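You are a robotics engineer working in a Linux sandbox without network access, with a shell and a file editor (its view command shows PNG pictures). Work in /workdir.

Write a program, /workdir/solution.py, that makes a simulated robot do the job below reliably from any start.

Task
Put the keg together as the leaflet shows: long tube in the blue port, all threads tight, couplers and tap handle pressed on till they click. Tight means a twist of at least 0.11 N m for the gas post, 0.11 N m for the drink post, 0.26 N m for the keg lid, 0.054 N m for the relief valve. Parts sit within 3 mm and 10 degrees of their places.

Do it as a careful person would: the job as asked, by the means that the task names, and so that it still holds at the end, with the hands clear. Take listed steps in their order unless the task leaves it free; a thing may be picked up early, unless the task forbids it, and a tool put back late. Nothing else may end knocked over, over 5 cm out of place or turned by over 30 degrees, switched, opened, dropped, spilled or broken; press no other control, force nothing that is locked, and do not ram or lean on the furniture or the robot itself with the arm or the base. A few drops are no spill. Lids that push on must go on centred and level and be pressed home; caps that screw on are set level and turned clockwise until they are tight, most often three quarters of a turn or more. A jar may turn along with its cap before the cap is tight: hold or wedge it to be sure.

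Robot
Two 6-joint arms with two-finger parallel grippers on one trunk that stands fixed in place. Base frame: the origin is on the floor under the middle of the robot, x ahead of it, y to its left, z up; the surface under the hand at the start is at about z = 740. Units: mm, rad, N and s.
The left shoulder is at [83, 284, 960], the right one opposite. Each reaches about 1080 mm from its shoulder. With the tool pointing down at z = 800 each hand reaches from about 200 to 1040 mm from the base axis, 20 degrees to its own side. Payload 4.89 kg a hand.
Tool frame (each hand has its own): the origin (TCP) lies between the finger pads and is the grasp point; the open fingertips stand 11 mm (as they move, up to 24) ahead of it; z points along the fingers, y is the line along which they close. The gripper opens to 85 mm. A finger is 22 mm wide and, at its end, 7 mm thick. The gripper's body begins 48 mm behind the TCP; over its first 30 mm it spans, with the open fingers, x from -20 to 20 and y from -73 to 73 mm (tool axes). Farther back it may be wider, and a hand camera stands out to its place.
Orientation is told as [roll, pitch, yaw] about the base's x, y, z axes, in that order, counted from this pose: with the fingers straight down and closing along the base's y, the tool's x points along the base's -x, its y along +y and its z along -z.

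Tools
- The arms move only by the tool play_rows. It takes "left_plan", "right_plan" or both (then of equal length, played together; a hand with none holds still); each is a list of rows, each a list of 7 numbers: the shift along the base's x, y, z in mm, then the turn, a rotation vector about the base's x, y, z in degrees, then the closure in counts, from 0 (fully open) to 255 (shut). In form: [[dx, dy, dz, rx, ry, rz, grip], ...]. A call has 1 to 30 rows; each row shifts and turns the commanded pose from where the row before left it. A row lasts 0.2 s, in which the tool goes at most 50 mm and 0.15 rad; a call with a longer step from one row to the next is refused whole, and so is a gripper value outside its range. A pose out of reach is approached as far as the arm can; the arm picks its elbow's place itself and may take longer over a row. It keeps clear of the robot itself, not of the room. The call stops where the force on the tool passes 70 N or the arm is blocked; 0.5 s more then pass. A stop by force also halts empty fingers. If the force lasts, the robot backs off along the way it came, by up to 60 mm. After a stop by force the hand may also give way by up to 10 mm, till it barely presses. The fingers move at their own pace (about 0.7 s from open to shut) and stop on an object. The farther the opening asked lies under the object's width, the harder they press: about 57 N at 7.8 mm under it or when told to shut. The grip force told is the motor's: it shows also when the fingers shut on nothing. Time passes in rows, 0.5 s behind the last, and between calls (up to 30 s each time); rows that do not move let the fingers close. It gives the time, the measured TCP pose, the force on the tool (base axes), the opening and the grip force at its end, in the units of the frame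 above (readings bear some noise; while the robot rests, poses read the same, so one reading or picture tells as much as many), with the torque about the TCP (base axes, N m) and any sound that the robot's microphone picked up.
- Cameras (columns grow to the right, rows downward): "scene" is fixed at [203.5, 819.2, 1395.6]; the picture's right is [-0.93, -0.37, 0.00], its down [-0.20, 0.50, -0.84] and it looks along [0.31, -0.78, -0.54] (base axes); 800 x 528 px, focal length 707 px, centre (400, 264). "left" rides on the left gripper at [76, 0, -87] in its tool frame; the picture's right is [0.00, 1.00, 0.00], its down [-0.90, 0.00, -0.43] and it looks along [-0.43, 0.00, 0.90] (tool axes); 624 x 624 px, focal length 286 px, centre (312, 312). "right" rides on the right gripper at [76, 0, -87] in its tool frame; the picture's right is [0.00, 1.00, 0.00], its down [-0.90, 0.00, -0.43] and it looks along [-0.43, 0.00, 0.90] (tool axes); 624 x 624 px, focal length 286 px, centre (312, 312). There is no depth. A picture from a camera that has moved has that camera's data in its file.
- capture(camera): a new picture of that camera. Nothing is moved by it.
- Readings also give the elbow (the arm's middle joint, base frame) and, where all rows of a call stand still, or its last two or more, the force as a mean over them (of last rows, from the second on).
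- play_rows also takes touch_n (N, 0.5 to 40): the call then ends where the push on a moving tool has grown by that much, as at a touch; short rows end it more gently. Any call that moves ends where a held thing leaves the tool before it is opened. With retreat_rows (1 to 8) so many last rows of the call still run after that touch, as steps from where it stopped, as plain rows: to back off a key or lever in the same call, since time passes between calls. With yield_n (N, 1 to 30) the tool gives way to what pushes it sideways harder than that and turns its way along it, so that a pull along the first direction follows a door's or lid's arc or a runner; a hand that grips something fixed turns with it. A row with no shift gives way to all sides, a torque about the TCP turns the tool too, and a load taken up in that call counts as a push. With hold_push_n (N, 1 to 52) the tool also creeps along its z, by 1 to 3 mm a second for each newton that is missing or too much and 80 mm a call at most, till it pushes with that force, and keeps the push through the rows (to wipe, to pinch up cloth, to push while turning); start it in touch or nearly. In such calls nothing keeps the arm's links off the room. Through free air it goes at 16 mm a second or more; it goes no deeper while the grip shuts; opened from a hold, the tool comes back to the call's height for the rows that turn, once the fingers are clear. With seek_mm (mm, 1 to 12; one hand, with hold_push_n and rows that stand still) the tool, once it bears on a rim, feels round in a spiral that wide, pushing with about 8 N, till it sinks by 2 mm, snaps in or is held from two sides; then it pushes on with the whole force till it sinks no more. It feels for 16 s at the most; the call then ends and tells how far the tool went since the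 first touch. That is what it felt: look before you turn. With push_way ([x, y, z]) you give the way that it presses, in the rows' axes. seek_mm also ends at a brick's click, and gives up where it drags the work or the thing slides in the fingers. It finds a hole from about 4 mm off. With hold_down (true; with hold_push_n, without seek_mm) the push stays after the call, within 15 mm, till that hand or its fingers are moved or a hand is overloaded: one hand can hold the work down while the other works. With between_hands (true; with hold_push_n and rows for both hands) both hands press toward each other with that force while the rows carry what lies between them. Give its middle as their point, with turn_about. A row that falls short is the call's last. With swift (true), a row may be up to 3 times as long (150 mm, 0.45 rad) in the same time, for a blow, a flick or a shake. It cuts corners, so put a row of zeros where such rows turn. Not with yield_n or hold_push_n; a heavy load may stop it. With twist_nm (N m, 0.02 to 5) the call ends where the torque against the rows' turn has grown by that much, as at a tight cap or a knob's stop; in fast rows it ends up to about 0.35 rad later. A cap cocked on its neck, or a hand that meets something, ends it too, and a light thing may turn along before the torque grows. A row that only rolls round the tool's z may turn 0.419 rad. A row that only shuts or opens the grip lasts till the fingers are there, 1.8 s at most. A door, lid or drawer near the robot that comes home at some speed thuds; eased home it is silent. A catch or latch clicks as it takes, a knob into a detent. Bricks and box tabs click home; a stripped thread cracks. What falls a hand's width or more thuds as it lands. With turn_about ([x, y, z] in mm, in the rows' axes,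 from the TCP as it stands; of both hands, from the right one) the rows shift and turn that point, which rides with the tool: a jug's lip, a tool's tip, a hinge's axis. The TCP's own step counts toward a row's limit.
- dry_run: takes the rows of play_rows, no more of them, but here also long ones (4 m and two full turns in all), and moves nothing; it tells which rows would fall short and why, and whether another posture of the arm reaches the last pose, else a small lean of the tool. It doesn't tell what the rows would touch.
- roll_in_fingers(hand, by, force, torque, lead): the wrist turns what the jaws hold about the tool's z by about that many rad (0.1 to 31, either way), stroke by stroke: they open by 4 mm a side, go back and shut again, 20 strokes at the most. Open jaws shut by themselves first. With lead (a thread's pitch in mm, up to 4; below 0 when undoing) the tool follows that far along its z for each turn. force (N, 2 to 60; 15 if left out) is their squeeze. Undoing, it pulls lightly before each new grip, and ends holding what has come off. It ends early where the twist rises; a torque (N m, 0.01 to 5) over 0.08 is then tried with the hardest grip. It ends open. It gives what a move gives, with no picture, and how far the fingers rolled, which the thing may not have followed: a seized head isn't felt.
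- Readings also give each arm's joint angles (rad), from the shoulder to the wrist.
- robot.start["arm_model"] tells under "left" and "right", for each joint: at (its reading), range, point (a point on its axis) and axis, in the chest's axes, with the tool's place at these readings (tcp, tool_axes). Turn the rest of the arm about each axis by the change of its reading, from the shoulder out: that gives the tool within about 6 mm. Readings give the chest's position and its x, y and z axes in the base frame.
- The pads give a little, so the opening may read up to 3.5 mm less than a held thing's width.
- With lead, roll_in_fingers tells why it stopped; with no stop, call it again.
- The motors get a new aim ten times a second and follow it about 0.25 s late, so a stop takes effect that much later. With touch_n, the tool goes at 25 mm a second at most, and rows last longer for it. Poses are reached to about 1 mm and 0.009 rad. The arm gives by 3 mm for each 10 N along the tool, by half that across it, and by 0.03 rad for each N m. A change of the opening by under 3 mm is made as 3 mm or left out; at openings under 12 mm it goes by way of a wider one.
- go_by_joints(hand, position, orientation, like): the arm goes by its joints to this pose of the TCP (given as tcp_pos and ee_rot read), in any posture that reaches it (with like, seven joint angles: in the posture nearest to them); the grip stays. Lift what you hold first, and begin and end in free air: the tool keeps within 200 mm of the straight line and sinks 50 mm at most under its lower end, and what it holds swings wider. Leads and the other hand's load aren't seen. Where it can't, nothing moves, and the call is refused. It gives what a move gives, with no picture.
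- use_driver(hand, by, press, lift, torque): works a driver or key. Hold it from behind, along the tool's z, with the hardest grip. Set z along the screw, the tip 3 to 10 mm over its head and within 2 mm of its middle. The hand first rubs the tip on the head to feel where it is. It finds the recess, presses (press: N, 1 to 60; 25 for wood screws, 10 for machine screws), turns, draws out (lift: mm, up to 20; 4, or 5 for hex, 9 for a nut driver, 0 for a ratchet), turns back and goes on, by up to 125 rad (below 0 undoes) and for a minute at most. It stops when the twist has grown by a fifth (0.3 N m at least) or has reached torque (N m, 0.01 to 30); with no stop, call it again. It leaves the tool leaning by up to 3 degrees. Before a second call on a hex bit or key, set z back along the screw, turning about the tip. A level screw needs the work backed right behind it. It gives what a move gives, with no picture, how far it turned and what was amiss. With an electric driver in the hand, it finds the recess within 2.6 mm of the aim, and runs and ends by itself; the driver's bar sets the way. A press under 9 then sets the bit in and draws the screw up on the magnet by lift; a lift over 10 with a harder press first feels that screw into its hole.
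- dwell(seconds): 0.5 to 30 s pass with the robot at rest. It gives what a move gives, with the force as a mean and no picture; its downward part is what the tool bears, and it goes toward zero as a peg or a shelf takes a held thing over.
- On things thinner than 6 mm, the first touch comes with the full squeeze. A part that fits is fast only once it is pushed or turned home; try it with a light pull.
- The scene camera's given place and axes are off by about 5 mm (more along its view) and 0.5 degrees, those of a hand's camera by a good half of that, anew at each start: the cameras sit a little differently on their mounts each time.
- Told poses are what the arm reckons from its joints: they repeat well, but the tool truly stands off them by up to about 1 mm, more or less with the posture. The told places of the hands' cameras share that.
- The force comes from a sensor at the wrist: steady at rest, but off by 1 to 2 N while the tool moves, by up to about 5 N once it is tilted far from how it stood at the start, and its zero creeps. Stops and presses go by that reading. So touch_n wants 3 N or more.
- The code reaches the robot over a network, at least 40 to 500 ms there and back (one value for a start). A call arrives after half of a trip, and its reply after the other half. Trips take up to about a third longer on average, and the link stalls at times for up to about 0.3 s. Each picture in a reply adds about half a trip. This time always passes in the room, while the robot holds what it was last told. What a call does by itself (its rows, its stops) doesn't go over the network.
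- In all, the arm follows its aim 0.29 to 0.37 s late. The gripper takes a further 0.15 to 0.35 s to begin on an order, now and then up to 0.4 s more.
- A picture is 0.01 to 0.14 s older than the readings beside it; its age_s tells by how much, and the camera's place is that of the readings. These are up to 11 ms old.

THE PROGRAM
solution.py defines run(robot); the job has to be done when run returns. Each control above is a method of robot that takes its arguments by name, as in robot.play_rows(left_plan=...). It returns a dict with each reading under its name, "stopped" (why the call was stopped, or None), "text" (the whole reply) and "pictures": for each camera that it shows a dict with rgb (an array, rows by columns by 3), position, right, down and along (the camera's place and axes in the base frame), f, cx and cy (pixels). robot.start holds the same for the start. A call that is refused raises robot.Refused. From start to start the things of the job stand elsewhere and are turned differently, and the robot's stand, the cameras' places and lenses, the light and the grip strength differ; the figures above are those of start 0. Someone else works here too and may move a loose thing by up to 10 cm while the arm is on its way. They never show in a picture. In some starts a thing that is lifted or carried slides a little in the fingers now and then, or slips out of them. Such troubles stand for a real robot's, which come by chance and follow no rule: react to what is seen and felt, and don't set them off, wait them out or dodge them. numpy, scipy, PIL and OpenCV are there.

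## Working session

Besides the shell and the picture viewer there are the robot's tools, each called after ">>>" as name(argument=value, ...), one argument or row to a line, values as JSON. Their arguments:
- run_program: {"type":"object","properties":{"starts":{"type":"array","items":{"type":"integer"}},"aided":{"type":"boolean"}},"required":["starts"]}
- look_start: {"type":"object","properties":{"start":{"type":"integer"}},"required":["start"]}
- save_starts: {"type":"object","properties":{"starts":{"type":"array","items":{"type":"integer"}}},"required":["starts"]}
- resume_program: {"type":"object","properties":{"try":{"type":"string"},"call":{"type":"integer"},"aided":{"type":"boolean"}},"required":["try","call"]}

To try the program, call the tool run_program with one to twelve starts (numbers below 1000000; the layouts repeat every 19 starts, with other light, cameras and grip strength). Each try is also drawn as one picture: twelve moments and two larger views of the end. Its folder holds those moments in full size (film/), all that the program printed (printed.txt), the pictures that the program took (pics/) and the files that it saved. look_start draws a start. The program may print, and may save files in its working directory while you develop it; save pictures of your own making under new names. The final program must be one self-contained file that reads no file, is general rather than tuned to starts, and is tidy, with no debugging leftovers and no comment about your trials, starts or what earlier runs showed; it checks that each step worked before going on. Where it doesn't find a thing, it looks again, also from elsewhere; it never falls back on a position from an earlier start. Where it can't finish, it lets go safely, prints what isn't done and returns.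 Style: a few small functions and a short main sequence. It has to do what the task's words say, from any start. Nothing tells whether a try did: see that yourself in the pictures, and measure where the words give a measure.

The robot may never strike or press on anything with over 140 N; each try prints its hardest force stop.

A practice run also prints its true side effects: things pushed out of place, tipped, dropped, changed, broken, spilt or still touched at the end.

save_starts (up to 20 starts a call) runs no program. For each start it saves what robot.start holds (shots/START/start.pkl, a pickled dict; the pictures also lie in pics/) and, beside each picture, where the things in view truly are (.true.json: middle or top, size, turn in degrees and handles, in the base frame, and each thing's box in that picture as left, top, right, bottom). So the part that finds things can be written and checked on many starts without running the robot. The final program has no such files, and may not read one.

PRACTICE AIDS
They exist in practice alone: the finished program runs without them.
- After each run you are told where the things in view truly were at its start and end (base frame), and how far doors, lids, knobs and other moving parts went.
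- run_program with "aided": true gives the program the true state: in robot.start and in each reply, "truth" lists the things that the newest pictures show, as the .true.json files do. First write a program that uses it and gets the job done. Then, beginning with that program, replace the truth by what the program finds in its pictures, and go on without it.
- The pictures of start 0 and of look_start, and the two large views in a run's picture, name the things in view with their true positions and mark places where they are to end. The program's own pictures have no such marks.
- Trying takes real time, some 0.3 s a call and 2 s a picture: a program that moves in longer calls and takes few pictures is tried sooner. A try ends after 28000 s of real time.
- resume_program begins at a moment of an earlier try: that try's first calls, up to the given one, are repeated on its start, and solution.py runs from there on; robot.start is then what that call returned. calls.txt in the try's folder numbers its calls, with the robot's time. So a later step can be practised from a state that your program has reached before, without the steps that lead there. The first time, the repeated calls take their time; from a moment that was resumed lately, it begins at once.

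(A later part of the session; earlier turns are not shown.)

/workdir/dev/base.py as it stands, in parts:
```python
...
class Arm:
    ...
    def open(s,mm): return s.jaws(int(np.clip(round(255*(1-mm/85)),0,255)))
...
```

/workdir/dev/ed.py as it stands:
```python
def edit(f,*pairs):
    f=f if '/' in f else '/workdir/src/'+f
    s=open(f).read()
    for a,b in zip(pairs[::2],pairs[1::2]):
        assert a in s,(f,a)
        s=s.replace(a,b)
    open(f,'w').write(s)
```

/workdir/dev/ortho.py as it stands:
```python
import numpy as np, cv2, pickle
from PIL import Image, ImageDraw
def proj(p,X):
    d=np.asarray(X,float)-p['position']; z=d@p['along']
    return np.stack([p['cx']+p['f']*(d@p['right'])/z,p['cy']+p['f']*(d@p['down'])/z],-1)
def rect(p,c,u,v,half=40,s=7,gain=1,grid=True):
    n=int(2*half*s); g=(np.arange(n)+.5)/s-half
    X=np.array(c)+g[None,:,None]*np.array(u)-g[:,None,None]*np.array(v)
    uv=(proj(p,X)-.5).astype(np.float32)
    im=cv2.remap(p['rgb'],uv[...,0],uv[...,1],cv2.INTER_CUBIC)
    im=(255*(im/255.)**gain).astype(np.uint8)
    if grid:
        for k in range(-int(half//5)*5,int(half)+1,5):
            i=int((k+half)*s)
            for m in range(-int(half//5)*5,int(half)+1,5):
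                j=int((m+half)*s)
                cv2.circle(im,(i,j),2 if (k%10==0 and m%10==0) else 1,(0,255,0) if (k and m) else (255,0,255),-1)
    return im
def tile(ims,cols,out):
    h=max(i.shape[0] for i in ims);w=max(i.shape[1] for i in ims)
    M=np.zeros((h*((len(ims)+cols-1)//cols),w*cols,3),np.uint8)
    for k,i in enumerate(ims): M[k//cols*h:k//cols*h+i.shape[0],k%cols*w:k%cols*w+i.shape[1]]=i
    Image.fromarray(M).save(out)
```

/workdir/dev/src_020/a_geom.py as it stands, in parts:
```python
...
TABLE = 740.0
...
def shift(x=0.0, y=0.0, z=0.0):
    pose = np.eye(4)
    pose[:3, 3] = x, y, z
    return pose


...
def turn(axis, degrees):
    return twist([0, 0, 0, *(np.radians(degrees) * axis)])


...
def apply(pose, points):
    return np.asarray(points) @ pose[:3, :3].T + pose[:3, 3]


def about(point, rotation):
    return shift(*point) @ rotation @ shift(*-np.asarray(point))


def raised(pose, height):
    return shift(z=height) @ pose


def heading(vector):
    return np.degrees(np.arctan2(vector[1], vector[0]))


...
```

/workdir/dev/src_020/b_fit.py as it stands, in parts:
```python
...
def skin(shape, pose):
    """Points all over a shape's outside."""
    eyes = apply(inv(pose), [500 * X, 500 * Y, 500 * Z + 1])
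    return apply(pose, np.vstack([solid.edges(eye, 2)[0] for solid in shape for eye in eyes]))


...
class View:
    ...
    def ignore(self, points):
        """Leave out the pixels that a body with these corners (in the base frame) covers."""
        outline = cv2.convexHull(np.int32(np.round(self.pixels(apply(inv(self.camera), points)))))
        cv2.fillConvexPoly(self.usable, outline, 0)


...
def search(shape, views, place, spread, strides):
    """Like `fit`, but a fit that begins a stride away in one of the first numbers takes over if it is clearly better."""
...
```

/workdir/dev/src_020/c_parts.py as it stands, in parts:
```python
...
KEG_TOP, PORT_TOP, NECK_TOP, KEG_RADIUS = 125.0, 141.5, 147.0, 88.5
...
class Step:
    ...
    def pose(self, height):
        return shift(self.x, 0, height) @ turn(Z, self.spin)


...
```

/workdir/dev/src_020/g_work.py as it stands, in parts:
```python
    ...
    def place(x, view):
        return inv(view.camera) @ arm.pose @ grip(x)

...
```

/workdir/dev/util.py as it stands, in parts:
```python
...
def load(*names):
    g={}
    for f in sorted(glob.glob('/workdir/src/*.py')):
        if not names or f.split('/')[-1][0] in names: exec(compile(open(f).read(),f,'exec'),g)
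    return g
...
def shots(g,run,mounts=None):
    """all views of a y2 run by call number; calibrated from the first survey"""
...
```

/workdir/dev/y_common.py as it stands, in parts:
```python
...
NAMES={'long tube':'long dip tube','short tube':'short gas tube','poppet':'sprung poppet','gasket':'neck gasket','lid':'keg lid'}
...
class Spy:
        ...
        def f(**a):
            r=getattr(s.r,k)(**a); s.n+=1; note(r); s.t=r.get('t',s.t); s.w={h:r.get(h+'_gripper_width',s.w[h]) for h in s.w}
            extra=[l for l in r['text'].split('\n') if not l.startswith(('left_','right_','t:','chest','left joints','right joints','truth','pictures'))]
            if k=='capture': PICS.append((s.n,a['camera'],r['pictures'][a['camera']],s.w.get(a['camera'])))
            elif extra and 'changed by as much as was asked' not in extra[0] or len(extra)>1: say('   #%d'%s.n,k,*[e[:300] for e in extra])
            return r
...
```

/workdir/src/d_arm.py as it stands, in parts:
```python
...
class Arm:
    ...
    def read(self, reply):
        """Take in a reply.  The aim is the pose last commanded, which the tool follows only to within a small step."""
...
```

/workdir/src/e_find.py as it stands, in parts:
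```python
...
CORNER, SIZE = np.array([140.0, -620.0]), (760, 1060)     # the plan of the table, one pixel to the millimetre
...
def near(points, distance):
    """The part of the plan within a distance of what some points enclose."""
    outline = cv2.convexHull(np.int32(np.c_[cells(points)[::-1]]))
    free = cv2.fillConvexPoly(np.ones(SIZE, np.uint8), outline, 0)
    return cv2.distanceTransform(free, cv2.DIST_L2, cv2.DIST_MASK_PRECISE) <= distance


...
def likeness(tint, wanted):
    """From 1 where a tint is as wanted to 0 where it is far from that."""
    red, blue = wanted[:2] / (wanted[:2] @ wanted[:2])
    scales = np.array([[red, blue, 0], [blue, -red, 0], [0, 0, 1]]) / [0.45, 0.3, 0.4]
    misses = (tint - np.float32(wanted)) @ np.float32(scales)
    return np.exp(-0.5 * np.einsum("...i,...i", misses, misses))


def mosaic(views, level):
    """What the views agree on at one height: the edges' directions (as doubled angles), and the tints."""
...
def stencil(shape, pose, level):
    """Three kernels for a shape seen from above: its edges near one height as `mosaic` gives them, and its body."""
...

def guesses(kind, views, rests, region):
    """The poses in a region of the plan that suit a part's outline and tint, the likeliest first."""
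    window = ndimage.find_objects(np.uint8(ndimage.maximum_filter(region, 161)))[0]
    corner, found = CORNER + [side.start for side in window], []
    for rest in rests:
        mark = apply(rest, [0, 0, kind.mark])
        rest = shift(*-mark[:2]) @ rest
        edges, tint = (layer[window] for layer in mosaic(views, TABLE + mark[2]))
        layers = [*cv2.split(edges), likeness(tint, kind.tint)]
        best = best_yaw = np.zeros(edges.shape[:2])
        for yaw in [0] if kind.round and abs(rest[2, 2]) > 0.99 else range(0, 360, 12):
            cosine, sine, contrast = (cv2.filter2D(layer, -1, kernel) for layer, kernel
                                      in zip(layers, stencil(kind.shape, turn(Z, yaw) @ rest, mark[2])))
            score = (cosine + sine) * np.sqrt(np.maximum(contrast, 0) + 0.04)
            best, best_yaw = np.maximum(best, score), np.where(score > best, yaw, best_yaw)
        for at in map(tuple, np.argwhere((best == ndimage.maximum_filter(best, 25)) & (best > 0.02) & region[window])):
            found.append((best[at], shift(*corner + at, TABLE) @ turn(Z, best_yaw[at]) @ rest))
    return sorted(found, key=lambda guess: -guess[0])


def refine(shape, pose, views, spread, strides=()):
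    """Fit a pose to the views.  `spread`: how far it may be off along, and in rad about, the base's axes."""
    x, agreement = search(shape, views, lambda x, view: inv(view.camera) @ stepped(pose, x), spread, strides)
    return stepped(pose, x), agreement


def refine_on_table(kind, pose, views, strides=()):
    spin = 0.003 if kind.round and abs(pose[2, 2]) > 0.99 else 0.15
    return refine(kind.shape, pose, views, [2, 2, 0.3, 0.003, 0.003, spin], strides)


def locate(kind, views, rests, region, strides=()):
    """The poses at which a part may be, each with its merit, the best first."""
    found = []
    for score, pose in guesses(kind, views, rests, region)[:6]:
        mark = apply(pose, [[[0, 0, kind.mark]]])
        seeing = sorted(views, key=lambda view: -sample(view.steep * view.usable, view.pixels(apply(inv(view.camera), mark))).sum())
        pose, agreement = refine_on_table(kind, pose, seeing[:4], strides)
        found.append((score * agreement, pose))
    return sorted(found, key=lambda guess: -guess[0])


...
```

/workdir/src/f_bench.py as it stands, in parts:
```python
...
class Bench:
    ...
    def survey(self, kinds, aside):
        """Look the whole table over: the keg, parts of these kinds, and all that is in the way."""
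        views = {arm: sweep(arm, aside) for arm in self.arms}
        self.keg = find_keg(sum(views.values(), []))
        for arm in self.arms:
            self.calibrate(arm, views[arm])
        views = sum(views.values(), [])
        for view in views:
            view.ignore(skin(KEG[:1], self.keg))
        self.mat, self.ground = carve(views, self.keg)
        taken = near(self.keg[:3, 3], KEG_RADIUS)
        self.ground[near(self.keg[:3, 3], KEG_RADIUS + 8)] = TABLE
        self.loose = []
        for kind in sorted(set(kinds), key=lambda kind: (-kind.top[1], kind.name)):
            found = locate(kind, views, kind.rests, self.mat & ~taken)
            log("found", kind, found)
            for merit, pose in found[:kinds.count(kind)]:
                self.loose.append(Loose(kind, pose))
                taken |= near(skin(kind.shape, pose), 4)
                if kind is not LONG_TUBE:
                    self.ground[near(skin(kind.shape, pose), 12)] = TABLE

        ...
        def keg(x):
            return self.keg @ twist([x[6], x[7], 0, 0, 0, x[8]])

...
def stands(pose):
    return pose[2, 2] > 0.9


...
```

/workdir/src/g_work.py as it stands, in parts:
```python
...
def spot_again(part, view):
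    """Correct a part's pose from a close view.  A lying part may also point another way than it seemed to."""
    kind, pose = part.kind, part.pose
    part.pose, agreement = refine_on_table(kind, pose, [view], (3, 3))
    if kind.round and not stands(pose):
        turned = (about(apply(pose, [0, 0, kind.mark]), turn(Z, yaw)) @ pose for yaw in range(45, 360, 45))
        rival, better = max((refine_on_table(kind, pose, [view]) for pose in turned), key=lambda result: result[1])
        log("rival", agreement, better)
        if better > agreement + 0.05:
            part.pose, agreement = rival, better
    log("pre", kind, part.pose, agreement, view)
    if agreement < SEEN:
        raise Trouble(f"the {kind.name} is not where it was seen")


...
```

>>> run_program(
  starts=[39,40,41,42,43,47,50,51,52,53,54,55],
  aided=true,
)

```text
start 39: the program did not end by itself; ended at 108 s after 75 calls; force stops 0; side effects: none; picture: runs/024_start39/film.png
truly, at the start (base frame, mm): small keg middle [364.0, -51.0, 813.0], turned -177.0 degrees; short gas tube middle [200.0, -58.0, 769.0], turned 83.0 degrees; sprung poppet middle [339.0, 226.0, 753.0], turned -45.0 degrees; long dip tube middle [513.0, 162.0, 813.0], turned -72.0 degrees; neck gasket middle [549.0, -268.0, 745.0], turned 34.0 degrees; gas post middle [230.0, 196.0, 751.0], turned -68.0 degrees; gas coupler middle [559.0, 19.0, 753.0], turned 99.0 degrees; drink post middle [262.0, 96.0, 751.0], turned -161.0 degrees; tap coupler middle [405.0, -263.0, 750.0], turned -83.0 degrees; keg lid middle [547.0, -179.0, 755.0], turned -79.0 degrees; relief valve middle [549.0, -75.0, 750.0], turned -58.0 degrees; tap handle middle [235.0, -200.0, 750.0], turned 172.0 degrees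; end panel middle [450.0, -386.0, 844.0], turned -90.0 degrees; end panel middle [450.0, -422.0, 844.0], turned -90.0 degrees; tube rack middle [443.0, 140.0, 757.0], turned -72.0 degrees; keg leaflet middle [732.0, -125.0, 873.0], turned -87.0 degrees
truly, at the end (base frame, mm): small keg middle [364.0, -51.0, 813.0], turned -177.0 degrees; short gas tube middle [200.0, -58.0, 769.0], turned 83.0 degrees; sprung poppet middle [339.0, 226.0, 753.0], turned -45.0 degrees; long dip tube middle [513.0, 162.0, 813.0], turned -72.0 degrees; sprung poppet middle [230.0, 46.0, 753.0], turned -80.0 degrees; neck gasket middle [549.0, -268.0, 745.0], turned 34.0 degrees; gas post middle [230.0, 196.0, 751.0], turned -68.0 degrees; gas coupler middle [559.0, 19.0, 753.0], turned 99.0 degrees; drink post middle [262.0, 96.0, 751.0], turned -161.0 degrees; tap coupler middle [405.0, -263.0, 750.0], turned -83.0 degrees; keg lid middle [547.0, -179.0, 755.0], turned -79.0 degrees; relief valve middle [549.0, -75.0, 750.0], turned -58.0 degrees; tap handle middle [235.0, -200.0, 750.0], turned 172.0 degrees; end panel middle [450.0, -422.0, 844.0], turned -90.0 degrees; end panel middle [450.0, -386.0, 844.0], turned -90.0 degrees; side slat middle [390.0, -494.0, 771.0], turned 0.0 degrees

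start 40: the simulator could not run this start; take another

start 41: the simulator could not run this start; take another

start 42: the program ran to its end; ended at 242 s after 115 calls; force stops 0; side effects: none; picture: runs/024_start42/film.png
truly, at the start (base frame, mm): small keg middle [493.0, 67.0, 813.0], turned 85.0 degrees; short gas tube middle [636.0, 60.0, 769.0], turned -139.0 degrees; sprung poppet middle [525.0, 283.0, 753.0], turned -78.0 degrees; long dip tube middle [533.0, 200.0, 813.0], turned -94.0 degrees; sprung poppet middle [763.0, 117.0, 753.0], turned -72.0 degrees; neck gasket middle [414.0, -88.0, 745.0], turned 175.0 degrees; gas post middle [709.0, 138.0, 751.0], turned -158.0 degrees; gas coupler middle [540.0, -234.0, 753.0], turned -139.0 degrees; drink post middle [650.0, 295.0, 751.0], turned 149.0 degrees; tap coupler middle [425.0, -176.0, 750.0], turned -169.0 degrees; keg lid middle [621.0, -112.0, 755.0], turned 33.0 degrees; relief valve middle [611.0, -192.0, 750.0], turned 96.0 degrees; tap handle middle [521.0, -125.0, 750.0], turned -27.0 degrees; end panel middle [600.0, -286.0, 844.0], turned -90.0 degrees; tube rack middle [460.0, 204.0, 757.0], turned -94.0 degrees; end panel middle [600.0, -322.0, 844.0], turned -90.0 degrees
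truly, at the end (base frame, mm): small keg middle [493.0, 67.0, 813.0], turned 85.0 degrees; short gas tube middle [636.0, 60.0, 769.0], turned -139.0 degrees; sprung poppet middle [525.0, 283.0, 753.0], turned -78.0 degrees; long dip tube middle [533.0, 200.0, 813.0], turned -94.0 degrees; neck gasket middle [414.0, -88.0, 745.0], turned 175.0 degrees; gas coupler middle [540.0, -234.0, 753.0], turned -139.0 degrees; tap coupler middle [425.0, -176.0, 750.0], turned -169.0 degrees; keg lid middle [621.0, -112.0, 755.0], turned 33.0 degrees; relief valve middle [611.0, -192.0, 750.0], turned 96.0 degrees; tap handle middle [521.0, -125.0, 750.0], turned -27.0 degrees; carrying handle middle [426.0, -555.0, 761.0], turned 0.0 degrees; handle rest middle [425.0, -555.0, 749.0], turned -90.0 degrees; carrier base middle [545.0, -555.0, 746.0], turned -90.0 degrees; wooden lid middle [430.0, 395.0, 754.0], turned -90.0 degrees; side slat middle [540.0, -394.0, 771.0], turned 0.0 degrees; side slat middle [540.0, -358.0, 771.0], turned 0.0 degrees
far tap coupler 11

start 43: the program ran to its end; ended at 268 s after 114 calls; force stops 0; side effects: none; picture: runs/024_start43/film.png
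truly, at the start (base frame, mm): small keg middle [528.0, -95.0, 813.0], turned -94.0 degrees; short gas tube middle [319.0, 23.0, 769.0], turned 72.0 degrees; sprung poppet middle [623.0, 94.0, 753.0], turned -39.0 degrees; long dip tube middle [544.0, 82.0, 813.0], turned -102.0 degrees; sprung poppet middle [596.0, 132.0, 753.0], turned 167.0 degrees; neck gasket middle [420.0, -244.0, 745.0], turned -8.0 degrees; gas post middle [533.0, 188.0, 751.0], turned 113.0 degrees; gas coupler middle [334.0, -127.0, 753.0], turned -131.0 degrees; drink post middle [334.0, 69.0, 751.0], turned 152.0 degrees; tap coupler middle [651.0, -261.0, 750.0], turned 147.0 degrees; keg lid middle [458.0, -334.0, 755.0], turned -23.0 degrees; relief valve middle [610.0, -358.0, 750.0], turned -89.0 degrees; tap handle middle [351.0, -303.0, 750.0], turned -9.0 degrees; end panel middle [550.0, -436.0, 844.0], turned -90.0 degrees; tube rack middle [473.0, 96.0, 757.0], turned -102.0 degrees; end panel middle [550.0, -472.0, 844.0], turned -90.0 degrees
truly, at the end (base frame, mm): small keg middle [528.0, -95.0, 813.0], turned -94.0 degrees; sprung poppet middle [623.0, 94.0, 753.0], turned -39.0 degrees; long dip tube middle [544.0, 82.0, 813.0], turned -102.0 degrees; sprung poppet middle [596.0, 132.0, 753.0], turned 167.0 degrees; neck gasket middle [420.0, -244.0, 745.0], turned -8.0 degrees; gas post middle [533.0, 188.0, 751.0], turned 113.0 degrees; gas coupler middle [334.0, -127.0, 753.0], turned -131.0 degrees; drink post middle [334.0, 69.0, 751.0], turned 152.0 degrees; tap coupler middle [651.0, -261.0, 750.0], turned 147.0 degrees; keg lid middle [458.0, -334.0, 755.0], turned -23.0 degrees; relief valve middle [610.0, -358.0, 750.0], turned -89.0 degrees; tap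 handle middle [351.0, -303.0, 750.0], turned -9.0 degrees; end panel middle [550.0, -472.0, 844.0], turned -90.0 degrees; end panel middle [550.0, -436.0, 844.0], turned -90.0 degrees; side slat middle [490.0, -544.0, 771.0], turned 0.0 degrees; short divider middle [428.0, -472.0, 771.0], turned -90.0 degrees

start 47: the program ran to its end; ended at 276 s after 119 calls; force stops 0; side effects: none; picture: runs/024_start47/film.png
truly, at the start (base frame, mm): small keg middle [455.0, -45.0, 813.0], turned -90.0 degrees; short gas tube middle [662.0, 93.0, 769.0], turned 23.0 degrees; sprung poppet middle [290.0, 142.0, 753.0], turned 39.0 degrees; long dip tube middle [514.0, 134.0, 813.0], turned -97.0 degrees; sprung poppet middle [343.0, 67.0, 753.0], turned -23.0 degrees; neck gasket middle [486.0, -277.0, 745.0], turned 74.0 degrees; gas post middle [328.0, 7.0, 751.0], turned -29.0 degrees; gas coupler middle [581.0, -334.0, 753.0], turned -164.0 degrees; drink post middle [270.0, 91.0, 751.0], turned 165.0 degrees; tap coupler middle [623.0, -63.0, 750.0], turned 60.0 degrees; keg lid middle [255.0, -313.0, 755.0], turned -104.0 degrees; relief valve middle [344.0, -169.0, 750.0], turned 5.0 degrees; tap handle middle [409.0, -284.0, 750.0], turned 173.0 degrees; end panel middle [500.0, -386.0, 844.0], turned -90.0 degrees; end panel middle [500.0, -422.0, 844.0], turned -90.0 degrees; tube rack middle [442.0, 143.0, 757.0], turned -97.0 degrees
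truly, at the end (base frame, mm): small keg middle [455.0, -45.0, 813.0], turned -90.0 degrees; sprung poppet middle [290.0, 142.0, 753.0], turned 39.0 degrees; long dip tube middle [514.0, 134.0, 813.0], turned -97.0 degrees; sprung poppet middle [343.0, 67.0, 753.0], turned -23.0 degrees; neck gasket middle [486.0, -277.0, 745.0], turned 74.0 degrees; gas post middle [328.0, 7.0, 751.0], turned -29.0 degrees; gas coupler middle [581.0, -334.0, 753.0], turned -164.0 degrees; drink post middle [270.0, 91.0, 751.0], turned 165.0 degrees; tap coupler middle [623.0, -63.0, 750.0], turned 60.0 degrees; keg lid middle [255.0, -313.0, 755.0], turned -104.0 degrees; relief valve middle [344.0, -169.0, 750.0], turned 5.0 degrees; tap handle middle [409.0, -284.0, 750.0], turned 173.0 degrees; end panel middle [500.0, -422.0, 844.0], turned -90.0 degrees; side slat middle [440.0, -494.0, 771.0], turned 0.0 degrees; end panel middle [500.0, -386.0, 844.0], turned -90.0 degrees; small flask middle [330.0, 545.0, 781.0], turned -90.0 degrees

start 50: the program ran to its end; ended at 274 s after 133 calls; force stops 0; side effects: none; picture: runs/024_start50/film.png
truly, at the start (base frame, mm): small keg middle [477.0, 23.0, 813.0], turned -87.0 degrees; short gas tube middle [347.0, -1.0, 769.0], turned -101.0 degrees; sprung poppet middle [274.0, -169.0, 753.0], turned -3.0 degrees; long dip tube middle [523.0, 150.0, 813.0], turned -90.0 degrees; sprung poppet middle [455.0, 239.0, 753.0], turned -170.0 degrees; neck gasket middle [368.0, -117.0, 745.0], turned 102.0 degrees; gas post middle [610.0, 119.0, 751.0], turned 107.0 degrees; gas coupler middle [499.0, -178.0, 753.0], turned 1.0 degrees; drink post middle [291.0, -48.0, 751.0], turned 176.0 degrees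; tap coupler middle [607.0, -131.0, 750.0], turned -131.0 degrees; keg lid middle [398.0, -197.0, 755.0], turned 8.0 degrees; relief valve middle [628.0, -15.0, 750.0], turned -79.0 degrees; tap handle middle [290.0, 23.0, 750.0], turned 116.0 degrees; end panel middle [500.0, -336.0, 844.0], turned -90.0 degrees; end panel middle [500.0, -372.0, 844.0], turned -90.0 degrees; keg leaflet middle [766.0, 9.0, 873.0], turned -91.0 degrees
truly, at the end (base frame, mm): small keg middle [477.0, 23.0, 813.0], turned -87.0 degrees; sprung poppet middle [274.0, -169.0, 753.0], turned -3.0 degrees; long dip tube middle [523.0, 150.0, 813.0], turned -90.0 degrees; sprung poppet middle [455.0, 239.0, 753.0], turned -170.0 degrees; neck gasket middle [368.0, -117.0, 745.0], turned 102.0 degrees; gas post middle [610.0, 119.0, 751.0], turned 107.0 degrees; gas coupler middle [499.0, -178.0, 753.0], turned 1.0 degrees; drink post middle [291.0, -48.0, 751.0], turned 176.0 degrees; tap coupler middle [607.0, -131.0, 750.0], turned -131.0 degrees; keg lid middle [398.0, -197.0, 755.0], turned 8.0 degrees; relief valve middle [628.0, -15.0, 750.0], turned -79.0 degrees; tap handle middle [290.0, 23.0, 750.0], turned 116.0 degrees; end panel middle [500.0, -372.0, 844.0], turned -90.0 degrees; side slat middle [440.0, -444.0, 771.0], turned 0.0 degrees; carrier base middle [445.0, -605.0, 746.0], turned -90.0 degrees; carrying handle middle [326.0, -605.0, 761.0], turned 0.0 degrees
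ends relief valve
far tap coupler 9

start 51: the program ran to its end; ended at 276 s after 124 calls; force stops 0; side effects: none; picture: runs/024_start51/film.png
truly, at the start (base frame, mm): small keg middle [433.0, 59.0, 813.0], turned -83.0 degrees; short gas tube middle [467.0, 258.0, 769.0], turned 32.0 degrees; sprung poppet middle [513.0, 286.0, 753.0], turned -126.0 degrees; long dip tube middle [632.0, 200.0, 813.0], turned -90.0 degrees; sprung poppet middle [553.0, 32.0, 753.0], turned 124.0 degrees; neck gasket middle [666.0, -113.0, 745.0], turned -84.0 degrees; gas post middle [569.0, 302.0, 751.0], turned -111.0 degrees; gas coupler middle [586.0, 89.0, 753.0], turned -71.0 degrees; drink post middle [690.0, 130.0, 751.0], turned 67.0 degrees; tap coupler middle [615.0, -17.0, 750.0], turned -24.0 degrees; keg lid middle [458.0, -167.0, 755.0], turned 10.0 degrees; relief valve middle [587.0, -197.0, 750.0], turned 172.0 degrees; tap handle middle [710.0, -5.0, 750.0], turned 61.0 degrees; end panel middle [600.0, -286.0, 844.0], turned -90.0 degrees; end panel middle [600.0, -322.0, 844.0], turned -90.0 degrees; wooden lid middle [430.0, 395.0, 754.0], turned -90.0 degrees
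truly, at the end (base frame, mm): small keg middle [433.0, 59.0, 813.0], turned -83.0 degrees; short gas tube middle [467.0, 258.0, 769.0], turned 32.0 degrees; sprung poppet middle [513.0, 286.0, 753.0], turned -126.0 degrees; sprung poppet middle [553.0, 32.0, 753.0], turned 124.0 degrees; neck gasket middle [666.0, -113.0, 745.0], turned -84.0 degrees; gas post middle [569.0, 302.0, 751.0], turned -111.0 degrees; gas coupler middle [586.0, 89.0, 753.0], turned -71.0 degrees; tap coupler middle [615.0, -17.0, 750.0], turned -24.0 degrees; keg lid middle [458.0, -167.0, 755.0], turned 10.0 degrees; relief valve middle [587.0, -197.0, 750.0], turned 172.0 degrees; tap handle middle [710.0, -5.0, 750.0], turned 61.0 degrees; carrying handle middle [426.0, -555.0, 761.0], turned 0.0 degrees; small flask middle [430.0, 645.0, 781.0], turned -90.0 degrees; handle rest middle [425.0, -555.0, 749.0], turned -90.0 degrees; carrier base middle [545.0, -555.0, 746.0], turned -90.0 degrees; side slat middle [540.0, -394.0, 771.0], turned 0.0 degrees

start 52: the program ran to its end; ended at 226 s after 109 calls; force stops 0; side effects: none; picture: runs/024_start52/film.png
truly, at the start (base frame, mm): small keg middle [441.0, -11.0, 813.0], turned -87.0 degrees; short gas tube middle [548.0, 242.0, 769.0], turned -48.0 degrees; sprung poppet middle [314.0, -6.0, 753.0], turned 75.0 degrees; long dip tube middle [505.0, 147.0, 813.0], turned -102.0 degrees; sprung poppet middle [583.0, 231.0, 753.0], turned 91.0 degrees; neck gasket middle [577.0, -136.0, 745.0], turned 96.0 degrees; gas post middle [481.0, 249.0, 751.0], turned 16.0 degrees; gas coupler middle [460.0, -159.0, 753.0], turned 156.0 degrees; drink post middle [574.0, 157.0, 751.0], turned -14.0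 degrees; tap coupler middle [484.0, -269.0, 750.0], turned -63.0 degrees; keg lid middle [291.0, -80.0, 755.0], turned -147.0 degrees; relief valve middle [651.0, -225.0, 750.0], turned 52.0 degrees; tap handle middle [396.0, -220.0, 750.0], turned -72.0 degrees; end panel middle [500.0, -336.0, 844.0], turned -90.0 degrees; end panel middle [500.0, -372.0, 844.0], turned -90.0 degrees; keg leaflet middle [756.0, 36.0, 873.0], turned -96.0 degrees
truly, at the end (base frame, mm): small keg middle [441.0, -11.0, 813.0], turned -87.0 degrees; short gas tube middle [548.0, 242.0, 769.0], turned -48.0 degrees; sprung poppet middle [314.0, -6.0, 753.0], turned 75.0 degrees; long dip tube middle [505.0, 147.0, 813.0], turned -102.0 degrees; sprung poppet middle [583.0, 231.0, 753.0], turned 91.0 degrees; neck gasket middle [577.0, -136.0, 745.0], turned 96.0 degrees; gas post middle [481.0, 249.0, 751.0], turned 16.0 degrees; gas coupler middle [460.0, -159.0, 753.0], turned 156.0 degrees; drink post middle [574.0, 157.0, 751.0], turned -14.0 degrees; tap coupler middle [484.0, -269.0, 750.0], turned -63.0 degrees; keg lid middle [291.0, -80.0, 755.0], turned -147.0 degrees; relief valve middle [651.0, -225.0, 750.0], turned 52.0 degrees; tap handle middle [396.0, -220.0, 750.0], turned -72.0 degrees; small flask middle [330.0, 595.0, 781.0], turned -90.0 degrees; flask funnel middle [330.0, 510.0, 768.0], turned -90.0 degrees; end panel middle [500.0, -372.0, 844.0], turned -90.0 degrees
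far tap coupler 12

start 53: the program ran to its end; ended at 252 s after 123 calls; force stops 0; side effects: none; picture: runs/024_start53/film.png
truly, at the start (base frame, mm): small keg middle [568.0, 8.0, 813.0], turned -92.0 degrees; short gas tube middle [437.0, 131.0, 769.0], turned -138.0 degrees; sprung poppet middle [365.0, -66.0, 753.0], turned 74.0 degrees; long dip tube middle [675.0, 167.0, 813.0], turned -82.0 degrees; sprung poppet middle [438.0, 170.0, 753.0], turned 161.0 degrees; neck gasket middle [422.0, 48.0, 745.0], turned -177.0 degrees; gas post middle [396.0, 216.0, 751.0], turned -43.0 degrees; gas coupler middle [402.0, -269.0, 753.0], turned -18.0 degrees; drink post middle [727.0, 64.0, 751.0], turned -100.0 degrees; tap coupler middle [579.0, -151.0, 750.0], turned -132.0 degrees; keg lid middle [403.0, -146.0, 755.0], turned -46.0 degrees; relief valve middle [482.0, -222.0, 750.0], turned -77.0 degrees; tap handle middle [692.0, -117.0, 750.0], turned 98.0 degrees; end panel middle [600.0, -336.0, 844.0], turned -90.0 degrees; end panel middle [600.0, -372.0, 844.0], turned -90.0 degrees; short divider middle [478.0, -336.0, 771.0], turned -90.0 degrees
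truly, at the end (base frame, mm): small keg middle [568.0, 8.0, 813.0], turned -92.0 degrees; short gas tube middle [437.0, 131.0, 769.0], turned -138.0 degrees; sprung poppet middle [365.0, -66.0, 753.0], turned 74.0 degrees; long dip tube middle [675.0, 167.0, 813.0], turned -82.0 degrees; sprung poppet middle [438.0, 170.0, 753.0], turned 161.0 degrees; gas post middle [396.0, 216.0, 751.0], turned -43.0 degrees; gas coupler middle [402.0, -269.0, 753.0], turned -18.0 degrees; drink post middle [727.0, 64.0, 751.0], turned -100.0 degrees; tap coupler middle [579.0, -151.0, 750.0], turned -132.0 degrees; keg lid middle [403.0, -146.0, 755.0], turned -46.0 degrees; relief valve middle [482.0, -222.0, 750.0], turned -77.0 degrees; tap handle middle [692.0, -117.0, 750.0], turned 98.0 degrees; small flask middle [430.0, 595.0, 781.0], turned -90.0 degrees; flask funnel middle [430.0, 510.0, 768.0], turned -90.0 degrees; carrying handle middle [426.0, -605.0, 761.0], turned 0.0 degrees; handle rest middle [425.0, -605.0, 749.0], turned -90.0 degrees
far tap coupler 9

start 54: the program ran to its end; ended at 233 s after 123 calls; force stops 0; side effects: none; picture: runs/024_start54/film.png
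truly, at the start (base frame, mm): small keg middle [405.0, -45.0, 813.0], turned -90.0 degrees; short gas tube middle [242.0, 139.0, 769.0], turned -96.0 degrees; sprung poppet middle [252.0, -97.0, 753.0], turned 158.0 degrees; long dip tube middle [449.0, 109.0, 813.0], turned -91.0 degrees; sprung poppet middle [280.0, -51.0, 753.0], turned -169.0 degrees; neck gasket middle [599.0, -203.0, 745.0], turned 113.0 degrees; gas post middle [484.0, 178.0, 751.0], turned 53.0 degrees; gas coupler middle [575.0, -101.0, 753.0], turned 171.0 degrees; drink post middle [323.0, 187.0, 751.0], turned -58.0 degrees; tap coupler middle [230.0, 17.0, 750.0], turned -120.0 degrees; keg lid middle [446.0, -298.0, 755.0], turned 9.0 degrees; relief valve middle [253.0, -293.0, 750.0], turned 157.0 degrees; tap handle middle [320.0, -234.0, 750.0], turned -11.0 degrees; end panel middle [450.0, -386.0, 844.0], turned -90.0 degrees; end panel middle [450.0, -422.0, 844.0], turned -90.0 degrees; enamel tray middle [460.0, 405.0, 750.0], turned -90.0 degrees
truly, at the end (base frame, mm): small keg middle [405.0, -45.0, 813.0], turned -90.0 degrees; short gas tube middle [242.0, 139.0, 769.0], turned -96.0 degrees; long dip tube middle [449.0, 109.0, 813.0], turned -91.0 degrees; neck gasket middle [599.0, -203.0, 745.0], turned 113.0 degrees; gas post middle [484.0, 178.0, 751.0], turned 53.0 degrees; gas coupler middle [575.0, -101.0, 753.0], turned 171.0 degrees; drink post middle [323.0, 187.0, 751.0], turned -58.0 degrees; tap coupler middle [230.0, 17.0, 750.0], turned -120.0 degrees; keg lid middle [446.0, -298.0, 755.0], turned 9.0 degrees; relief valve middle [253.0, -293.0, 750.0], turned 157.0 degrees; tap handle middle [320.0, -234.0, 750.0], turned -11.0 degrees; end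 panel middle [450.0, -422.0, 844.0], turned -90.0 degrees; end panel middle [450.0, -386.0, 844.0], turned -90.0 degrees; side slat middle [390.0, -494.0, 771.0], turned 0.0 degrees; side slat middle [390.0, -458.0, 771.0], turned 0.0 degrees; handle knob middle [500.0, -595.0, 750.0], turned -90.0 degrees

start 55: the simulator could not run this start; take another
```

```bash
cd /workdir; ls runs | grep 024; cat runs/024_start39/printed.txt | tail -5; tail -3 runs/024_start39/calls.txt; tail -3 runs/024_start39/log.txt; dmesg 2>/dev/null | tail -5; free -m | head -2; grep -h choice runs/024_*/log.txt | cut -d' ' -f4- | awk '{print}' | grep -v -E " 12 [0-9.]+ \[ *-?0\. +-?0\. *\]" | cut -c1-90
```

```text
024_start39
024_start40
024_start41
024_start42
024_start43
024_start47
024_start50
024_start51
024_start52
024_start53
024_start54
024_start55
73 105.9 s play_rows
74 106.9 s play_rows
75 107.9 s play_rows
               total        used        free      shared  buff/cache   available
Mem:            3984         338        3687          13         165        3646
long tube left 0.0 12 14 [-0.01 -0.01]
poppet left 0.0 12 8.6 [0.   0.01]
poppet left 8.0 12 8.6 [-8.  0.]
gasket right 0.5 12 12 [-0.01  0.01]
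lid right 8.0 12 57 [ 7.99 -0.01]
long tube left 0.0 12 14 [0.07 0.04]
short tube left 0.0 12 14 [ 0.01 -0.  ]
poppet left 0.0 12 8.6 [-0.01 -0.  ]
poppet left 0.0 12 8.6 [-0.01  0.  ]
gasket right 0.0 12 12 [-0.    0.01]
lid right 8.0 12 57 [-8.    0.02]
relief valve right 25.0 12 20 [22.  0.]
tap coupler right 7.0 12 30 [7. 0.]
long tube left 0.0 12 14 [ 0.   -0.01]
short tube left 0.0 12 14 [-0.    0.01]
poppet left 0.0 12 8.6 [-0.01 -0.  ]
poppet left 0.5 12 8.6 [-0.   -0.01]
gasket right 1.0 12 12 [-0.    0.02]
lid right 16.0 12 57 [16.    0.01]
relief valve right 7.0 12 20 [7. 0.]
gas coupler left 52.974 12 30 [-14.   0.]
long tube left 18.0 7 14 [8.   0.01]
short tube right 0.0 12 14 [-0.02 -0.  ]
poppet right 0.0 12 8.6 [-0.01 -0.01]
gas post left 18.0 3 27 [-0.  0.]
gasket right 0.0 12 12 [ 0.02 -0.01]
relief valve right 147.5 3 24.5 [-21.91  -5.  ]
gas coupler right 7.5 12 30 [-0. -5.]
long tube left 0.0 12 14 [-0.    0.03]
short tube left 0.0 12 14 [-0.02  0.02]
poppet left 21.5 12 8.6 [-16.  -0.]
gasket right 0.0 12 12 [0.01 0.  ]
lid right 0.0 12 57 [-0.   -0.01]
relief valve right 7.0 12 20 [7. 0.]
gas coupler left 10.0 12 30 [-7.  0.]
long tube left 0.0 12 14 [ 0.   -0.02]
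short tube left 0.0 12 14 [-0.03 -0.01]
poppet right 16.0 12 8.6 [-16.  -0.]
drink post left 17.0 7 27 [7. 0.]
gasket right 0.5 12 12 [0.   0.01]
lid right 0.0 12 57 [-0.01 -0.02]
relief valve right 7.0 12 20 [-7.  0.]
gas coupler left 57.398 7 30 [ 13.78 -10.  ]
tap handle right 7.0 12 17.5 [7. 0.]
long tube left 0.0 12 14 [0.01 0.01]
short tube left 0.0 12 14 [-0.03 -0.02]
poppet right 0.0 12 8.6 [-0.01 -0.  ]
gasket left 0.0 12 12 [-0.   -0.01]
lid right 0.0 12 57 [-0.01 -0.  ]
tap coupler right 18.0 3 30 [-0.  0.]
long tube left 0.0 12 14 [-0.04  0.  ]
short tube left 0.0 12 14 [-0.01 -0.01]
poppet right 0.0 12 8.6 [0.01 0.  ]
poppet right 16.0 12 8.6 [-16.    -0.01]
gasket right 0.0 12 12 [ 0.01 -0.  ]
lid right 18.5 12 57 [-16.   0.]
relief valve right 14.0 12 20 [-14.   0.]
```

```bash
cd /workdir; for d in runs/024_*; do grep -E "found" $d/log.txt | head -11 | python3 -c "
import sys,re
o=[]
for l in sys.stdin:
    n=re.search(r'found ([a-z ]+) \[',l)[1]; f=eval(l[l.index('['):]); f=[x if isinstance(x,tuple) else (x,-1) for x in f]
    k=2 if n=='poppet' else 1; junk=[m for m,e in f[k:] if e>45]
    o.append('%s %.2f/%.2f'%(n.split()[0][:2]+n.split()[-1][:2],f[k-1][0],max(junk,default=0)))
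print(' '.join(o))"; done
```

```text
lili 0.28/0.01 gaco 0.10/0.04 taco 0.12/0.03 drpo 0.05/0.01 gapo 0.07/0.02 taha 0.20/0.05 reva 0.07/0.04 lotu 0.29/0.02 shtu 0.23/0.03 gaga 0.33/0.02 popo 0.17/0.06
lili 0.17/0.02 gaco 0.08/0.03 taco 0.11/0.02 drpo 0.05/0.01 gapo 0.07/0.02 taha 0.19/0.05 reva 0.07/0.03 lotu 0.20/0.01 shtu 0.21/0.02 gaga 0.31/0.02 popo 0.13/0.04
lili 0.40/0.01 gaco 0.12/0.03 taco 0.13/0.02 drpo 0.07/0.03 gapo 0.09/0.02 taha 0.22/0.06 reva 0.09/0.04 lotu 0.27/0.03 shtu 0.35/0.02 gaga 0.48/0.02 popo 0.17/0.04
lili 0.28/0.01 gaco 0.11/0.03 taco 0.12/0.03 drpo 0.07/0.03 gapo 0.10/0.02 taha 0.15/0.05 reva 0.08/0.03 lotu 0.30/0.02 shtu 0.28/0.03 gaga 0.39/0.02 popo 0.14/0.05
lili 0.26/0.02 gaco 0.13/0.03 taco 0.14/0.02 drpo 0.06/0.03 gapo 0.10/0.03 taha 0.19/0.05 reva 0.07/0.03 lotu 0.29/0.03 shtu 0.37/0.03 gaga 0.41/0.02 popo 0.17/0.05
lili 0.21/0.02 gaco 0.08/0.03 taco 0.09/0.02 drpo 0.07/0.03 gapo 0.09/0.02 taha 0.14/0.04 reva 0.05/0.03 lotu 0.24/0.04 shtu 0.31/0.03 gaga 0.39/0.02 popo 0.18/0.04
lili 0.34/0.02 gaco 0.13/0.04 taco 0.15/0.02 drpo 0.07/0.01 gapo 0.09/0.03 taha 0.21/0.06 reva 0.10/0.04 lotu 0.28/0.04 shtu 0.32/0.03 gaga 0.29/0.01 popo 0.12/0.04
lili 0.26/0.01 gaco 0.09/0.03 taco 0.11/0.01 drpo 0.07/0.03 gapo 0.09/0.02 taha 0.23/0.05 reva 0.09/0.04 lotu 0.23/0.04 shtu 0.28/0.03 gaga 0.47/0.02 popo 0.13/0.03
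lili 0.26/0.01
```

```bash
cd /workdir/dev; cat > v5.py <<'E'
import os; os.environ['OMP_NUM_THREADS']=os.environ['OPENBLAS_NUM_THREADS']='1'
from util import *
import cv2,resource; cv2.setNumThreads(1)
g=load(); ap=g['apply']; NAMES={'long tube':'long dip tube','short tube':'short gas tube','poppet':'sprung poppet','gasket':'neck gasket','lid':'keg lid'}
for run in sys.argv[1:]:
    t=time.time(); V,T,cal=shots(g,run); far=[g['study'](v) for v in list(V.values())[:20]]; keg=cal['left'][1]; del V
    for v in far: v.ignore(g['skin'](g['KEG'][:1],keg))
    mat,ground=g['carve'](far,keg); bare=cv2.blur(np.float32(ground==740),(61,61)); print(run,'%.0f s'%(time.time()-t))
    for k in (g['RELIEF_VALVE'],g['DRINK_POST'],g['SPRUNG_POPPET'],g['GREY_COUPLER']):
        t=time.time(); f=g['locate'](k,far,k.rests,mat&~g['near'](keg[:3,3],88.5))
        print('  ',k.name,'%.0f s'%(time.time()-t),[(round(float(m),3),tuple(int(a) for a in p[:2,3]),round(float(bare[g['cells'](ap(p,[0,0,k.mark]))]),2)) for m,p in f[:5]])
    print(resource.getrusage(0).ru_maxrss//1024,'MB')
E
(python3 v5.py 024_start53 021_start41 > t1.txt 2>&1 &); python3 v5.py 024_start43 024_start50; sleep 8; cat t1.txt
```

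```text
024_start43 9 s
   relief valve 4 s [(0.074, (619, -355), 0.94), (0.03, (449, -608), 0.57), (0.028, (506, -596), 0.37), (0.025, (540, -607), 0.55), (0.022, (483, -595), 0.37)]
   drink post 5 s [(0.052, (354, 58), 0.91), (0.012, (397, 129), 0.59), (0.011, (527, -600), 0.5), (0.011, (463, -598), 0.51), (0.008, (524, 185), 0.93)]
   poppet 2 s [(0.133, (624, 93), 1.0), (0.132, (598, 131), 1.0), (0.044, (764, -25), 0.5), (0.04, (602, -469), 0.53), (0.029, (501, -427), 0.47)]
   gas coupler 9 s [(0.077, (328, -104), 0.85), (0.059, (328, -104), 0.85), (0.027, (402, -529), 0.0), (0.024, (402, -530), 0.0), (0.019, (854, -579), 0.0)]
549 MB
024_start50 9 s
   relief valve 5 s [(0.083, (636, -10), 0.91), (0.029, (539, -545), 0.92), (0.027, (535, 136), 0.62), (0.027, (397, -506), 0.55), (0.024, (364, 133), 0.59)]
   drink post 5 s [(0.068, (311, -48), 0.92), (0.027, (616, 99), 0.84), (0.025, (270, -42), 0.92), (0.012, (248, 292), 0.98), (0.012, (476, -497), 0.52)]
   poppet 2 s [(0.194, (455, 240), 1.0), (0.143, (272, -169), 1.0), (0.048, (408, -452), 0.43), (0.04, (602, 136), 0.88), (0.034, (473, -453), 0.43)]
   gas coupler 9 s [(0.108, (484, -197), 0.93), (0.083, (484, -197), 0.93), (0.028, (833, -397), 0.38), (0.028, (833, -397), 0.4), (0.027, (679, -157), 0.47)]
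797 MB
024_start53 9 s
   relief valve 5 s [(0.099, (470, -220), 0.95), (0.038, (556, -496), 0.34), (0.036, (509, -497), 0.56), (0.024, (516, 164), 0.63), (0.021, (520, 129), 0.63)]
   drink post 5 s [(0.069, (729, 85), 0.98), (0.026, (728, 44), 0.98), (0.015, (577, -497), 0.5), (0.013, (512, -497), 0.51), (0.013, (508, 149), 0.6)]
   poppet 2 s [(0.149, (437, 170), 1.0), (0.124, (364, -65), 1.0), (0.042, (572, -131), 0.94), (0.036, (787, 51), 0.5), (0.031, (813, -518), 0.0)]
   gas coupler 9 s [(0.131, (382, -283), 0.94), (0.106, (382, -283), 0.94), (0.041, (775, -397), 0.49), (0.036, (774, -397), 0.49), (0.03, (834, -496), 0.0)]
540 MB
021_start41 11 s
   relief valve 5 s [(0.082, (374, -21), 0.92), (0.033, (446, -557), 0.57), (0.031, (538, -557), 0.61), (0.03, (607, -601), 0.92), (0.029, (503, -546), 0.38)]
   drink post 5 s [(0.037, (681, 164), 0.94), (0.026, (371, 219), 0.87), (0.017, (684, 123), 0.94), (0.013, (461, -547), 0.51), (0.013, (399, 136), 0.62)]
   poppet 2 s [(0.134, (387, 30), 1.0), (0.104, (296, -96), 1.0), (0.05, (771, 113), 0.5), (0.041, (843, -553), 0.0), (0.037, (843, -601), 0.0)]
   gas coupler 8 s [(0.111, (535, -231), 0.98), (0.094, (535, -230), 0.98), (0.046, (852, -546), 0.0), (0.046, (852, -596), 0.0), (0.044, (852, -597), 0.0)]
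2495 MB
```

```bash
cd /workdir/dev; python3 - <<'E'
from ed import edit
s=open('/workdir/src/e_find.py').read()
a=s.index('def guesses'); b=s.index('def refine(')
s=s[:a]+'''def laid(kind, rest, place, yaw):
    """The pose of a part that rests on the table in some way, with its mark over a place."""
    return shift(*place[:2], TABLE) @ turn(Z, yaw) @ shift(*-apply(rest, [0, 0, kind.mark])[:2]) @ rest


def guesses(kind, views, rests, odds):
    """The poses that suit a part's outline and tint, weighted by the odds on the plan, the likeliest first."""
    found = []
    for rest in rests:
        level = apply(rest, [0, 0, kind.mark])[2]
        edges, tint = mosaic(views, TABLE + level)
        layers = [*cv2.split(edges), likeness(tint, kind.tint)]
        best = best_yaw = np.zeros(SIZE)
        for yaw in [0] if kind.round and abs(rest[2, 2]) > 0.99 else range(0, 360, 12):
            kernels = stencil(kind.shape, raised(laid(kind, rest, (0, 0), yaw), -TABLE), level)
            cosine, sine, contrast = (cv2.filter2D(layer, -1, kernel) for layer, kernel in zip(layers, kernels))
            score = odds * (cosine + sine) * np.sqrt(np.maximum(contrast, 0) + 0.04)
            best, best_yaw = np.maximum(best, score), np.where(score > best, yaw, best_yaw)
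        for at in map(tuple, np.argwhere((best == ndimage.maximum_filter(best, 25)) & (best > 0.02))):
            found.append((best[at], laid(kind, rest, CORNER + at, best_yaw[at])))
    return sorted(found, key=lambda guess: -guess[0])


'''+s[b:]
open('/workdir/src/e_find.py','w').write(s)
edit('e_find.py',"def locate(kind, views, rests, region, strides=()):","def locate(kind, views, rests, odds):","guesses(kind, views, rests, region)","guesses(kind, views, rests, odds)","seeing[:4], strides)","seeing[:4])")
edit('f_bench.py',"""        taken = near(self.keg[:3, 3], KEG_RADIUS)
        self.ground[near(self.keg[:3, 3], KEG_RADIUS + 8)] = TABLE
""","""        self.ground[near(self.keg[:3, 3], KEG_RADIUS + 8)] = TABLE
        odds = cv2.blur(np.float32(self.ground == TABLE), (61, 61)) * self.mat * ~near(self.keg[:3, 3], KEG_RADIUS)
""","key=lambda kind: (-kind.top[1], kind.name)","key=lambda kind: (-kind.top[1], -kind.tint[0], kind.name)","self.mat & ~taken","odds",
"taken |= near(skin(kind.shape, pose), 4)","odds[near(skin(kind.shape, pose), 4)] = 0")
edit('g_work.py',"""    if kind.round and not stands(pose):
        turned = (about(apply(pose, [0, 0, kind.mark]), turn(Z, yaw)) @ pose for yaw in range(45, 360, 45))
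        rival, better = max((refine_on_table(kind, pose, [view]) for pose in turned), key=lambda result: result[1])
""","""    if not stands(pose):
        rivals = (laid(kind, rest, apply(pose, [0, 0, kind.mark]), heading(pose[:3, 2]) + yaw)
                  for rest in kind.rests if not stands(rest) for yaw in range(0, 360, 45 if kind.round else 180))
        rival, better = max((refine_on_table(kind, pose, [view]) for pose in rivals), key=lambda result: result[1])
""")
E
cd ..; dev/build.sh a-g dev/y_common.py dev/y2.py
```

```text
1240 solution.py
```

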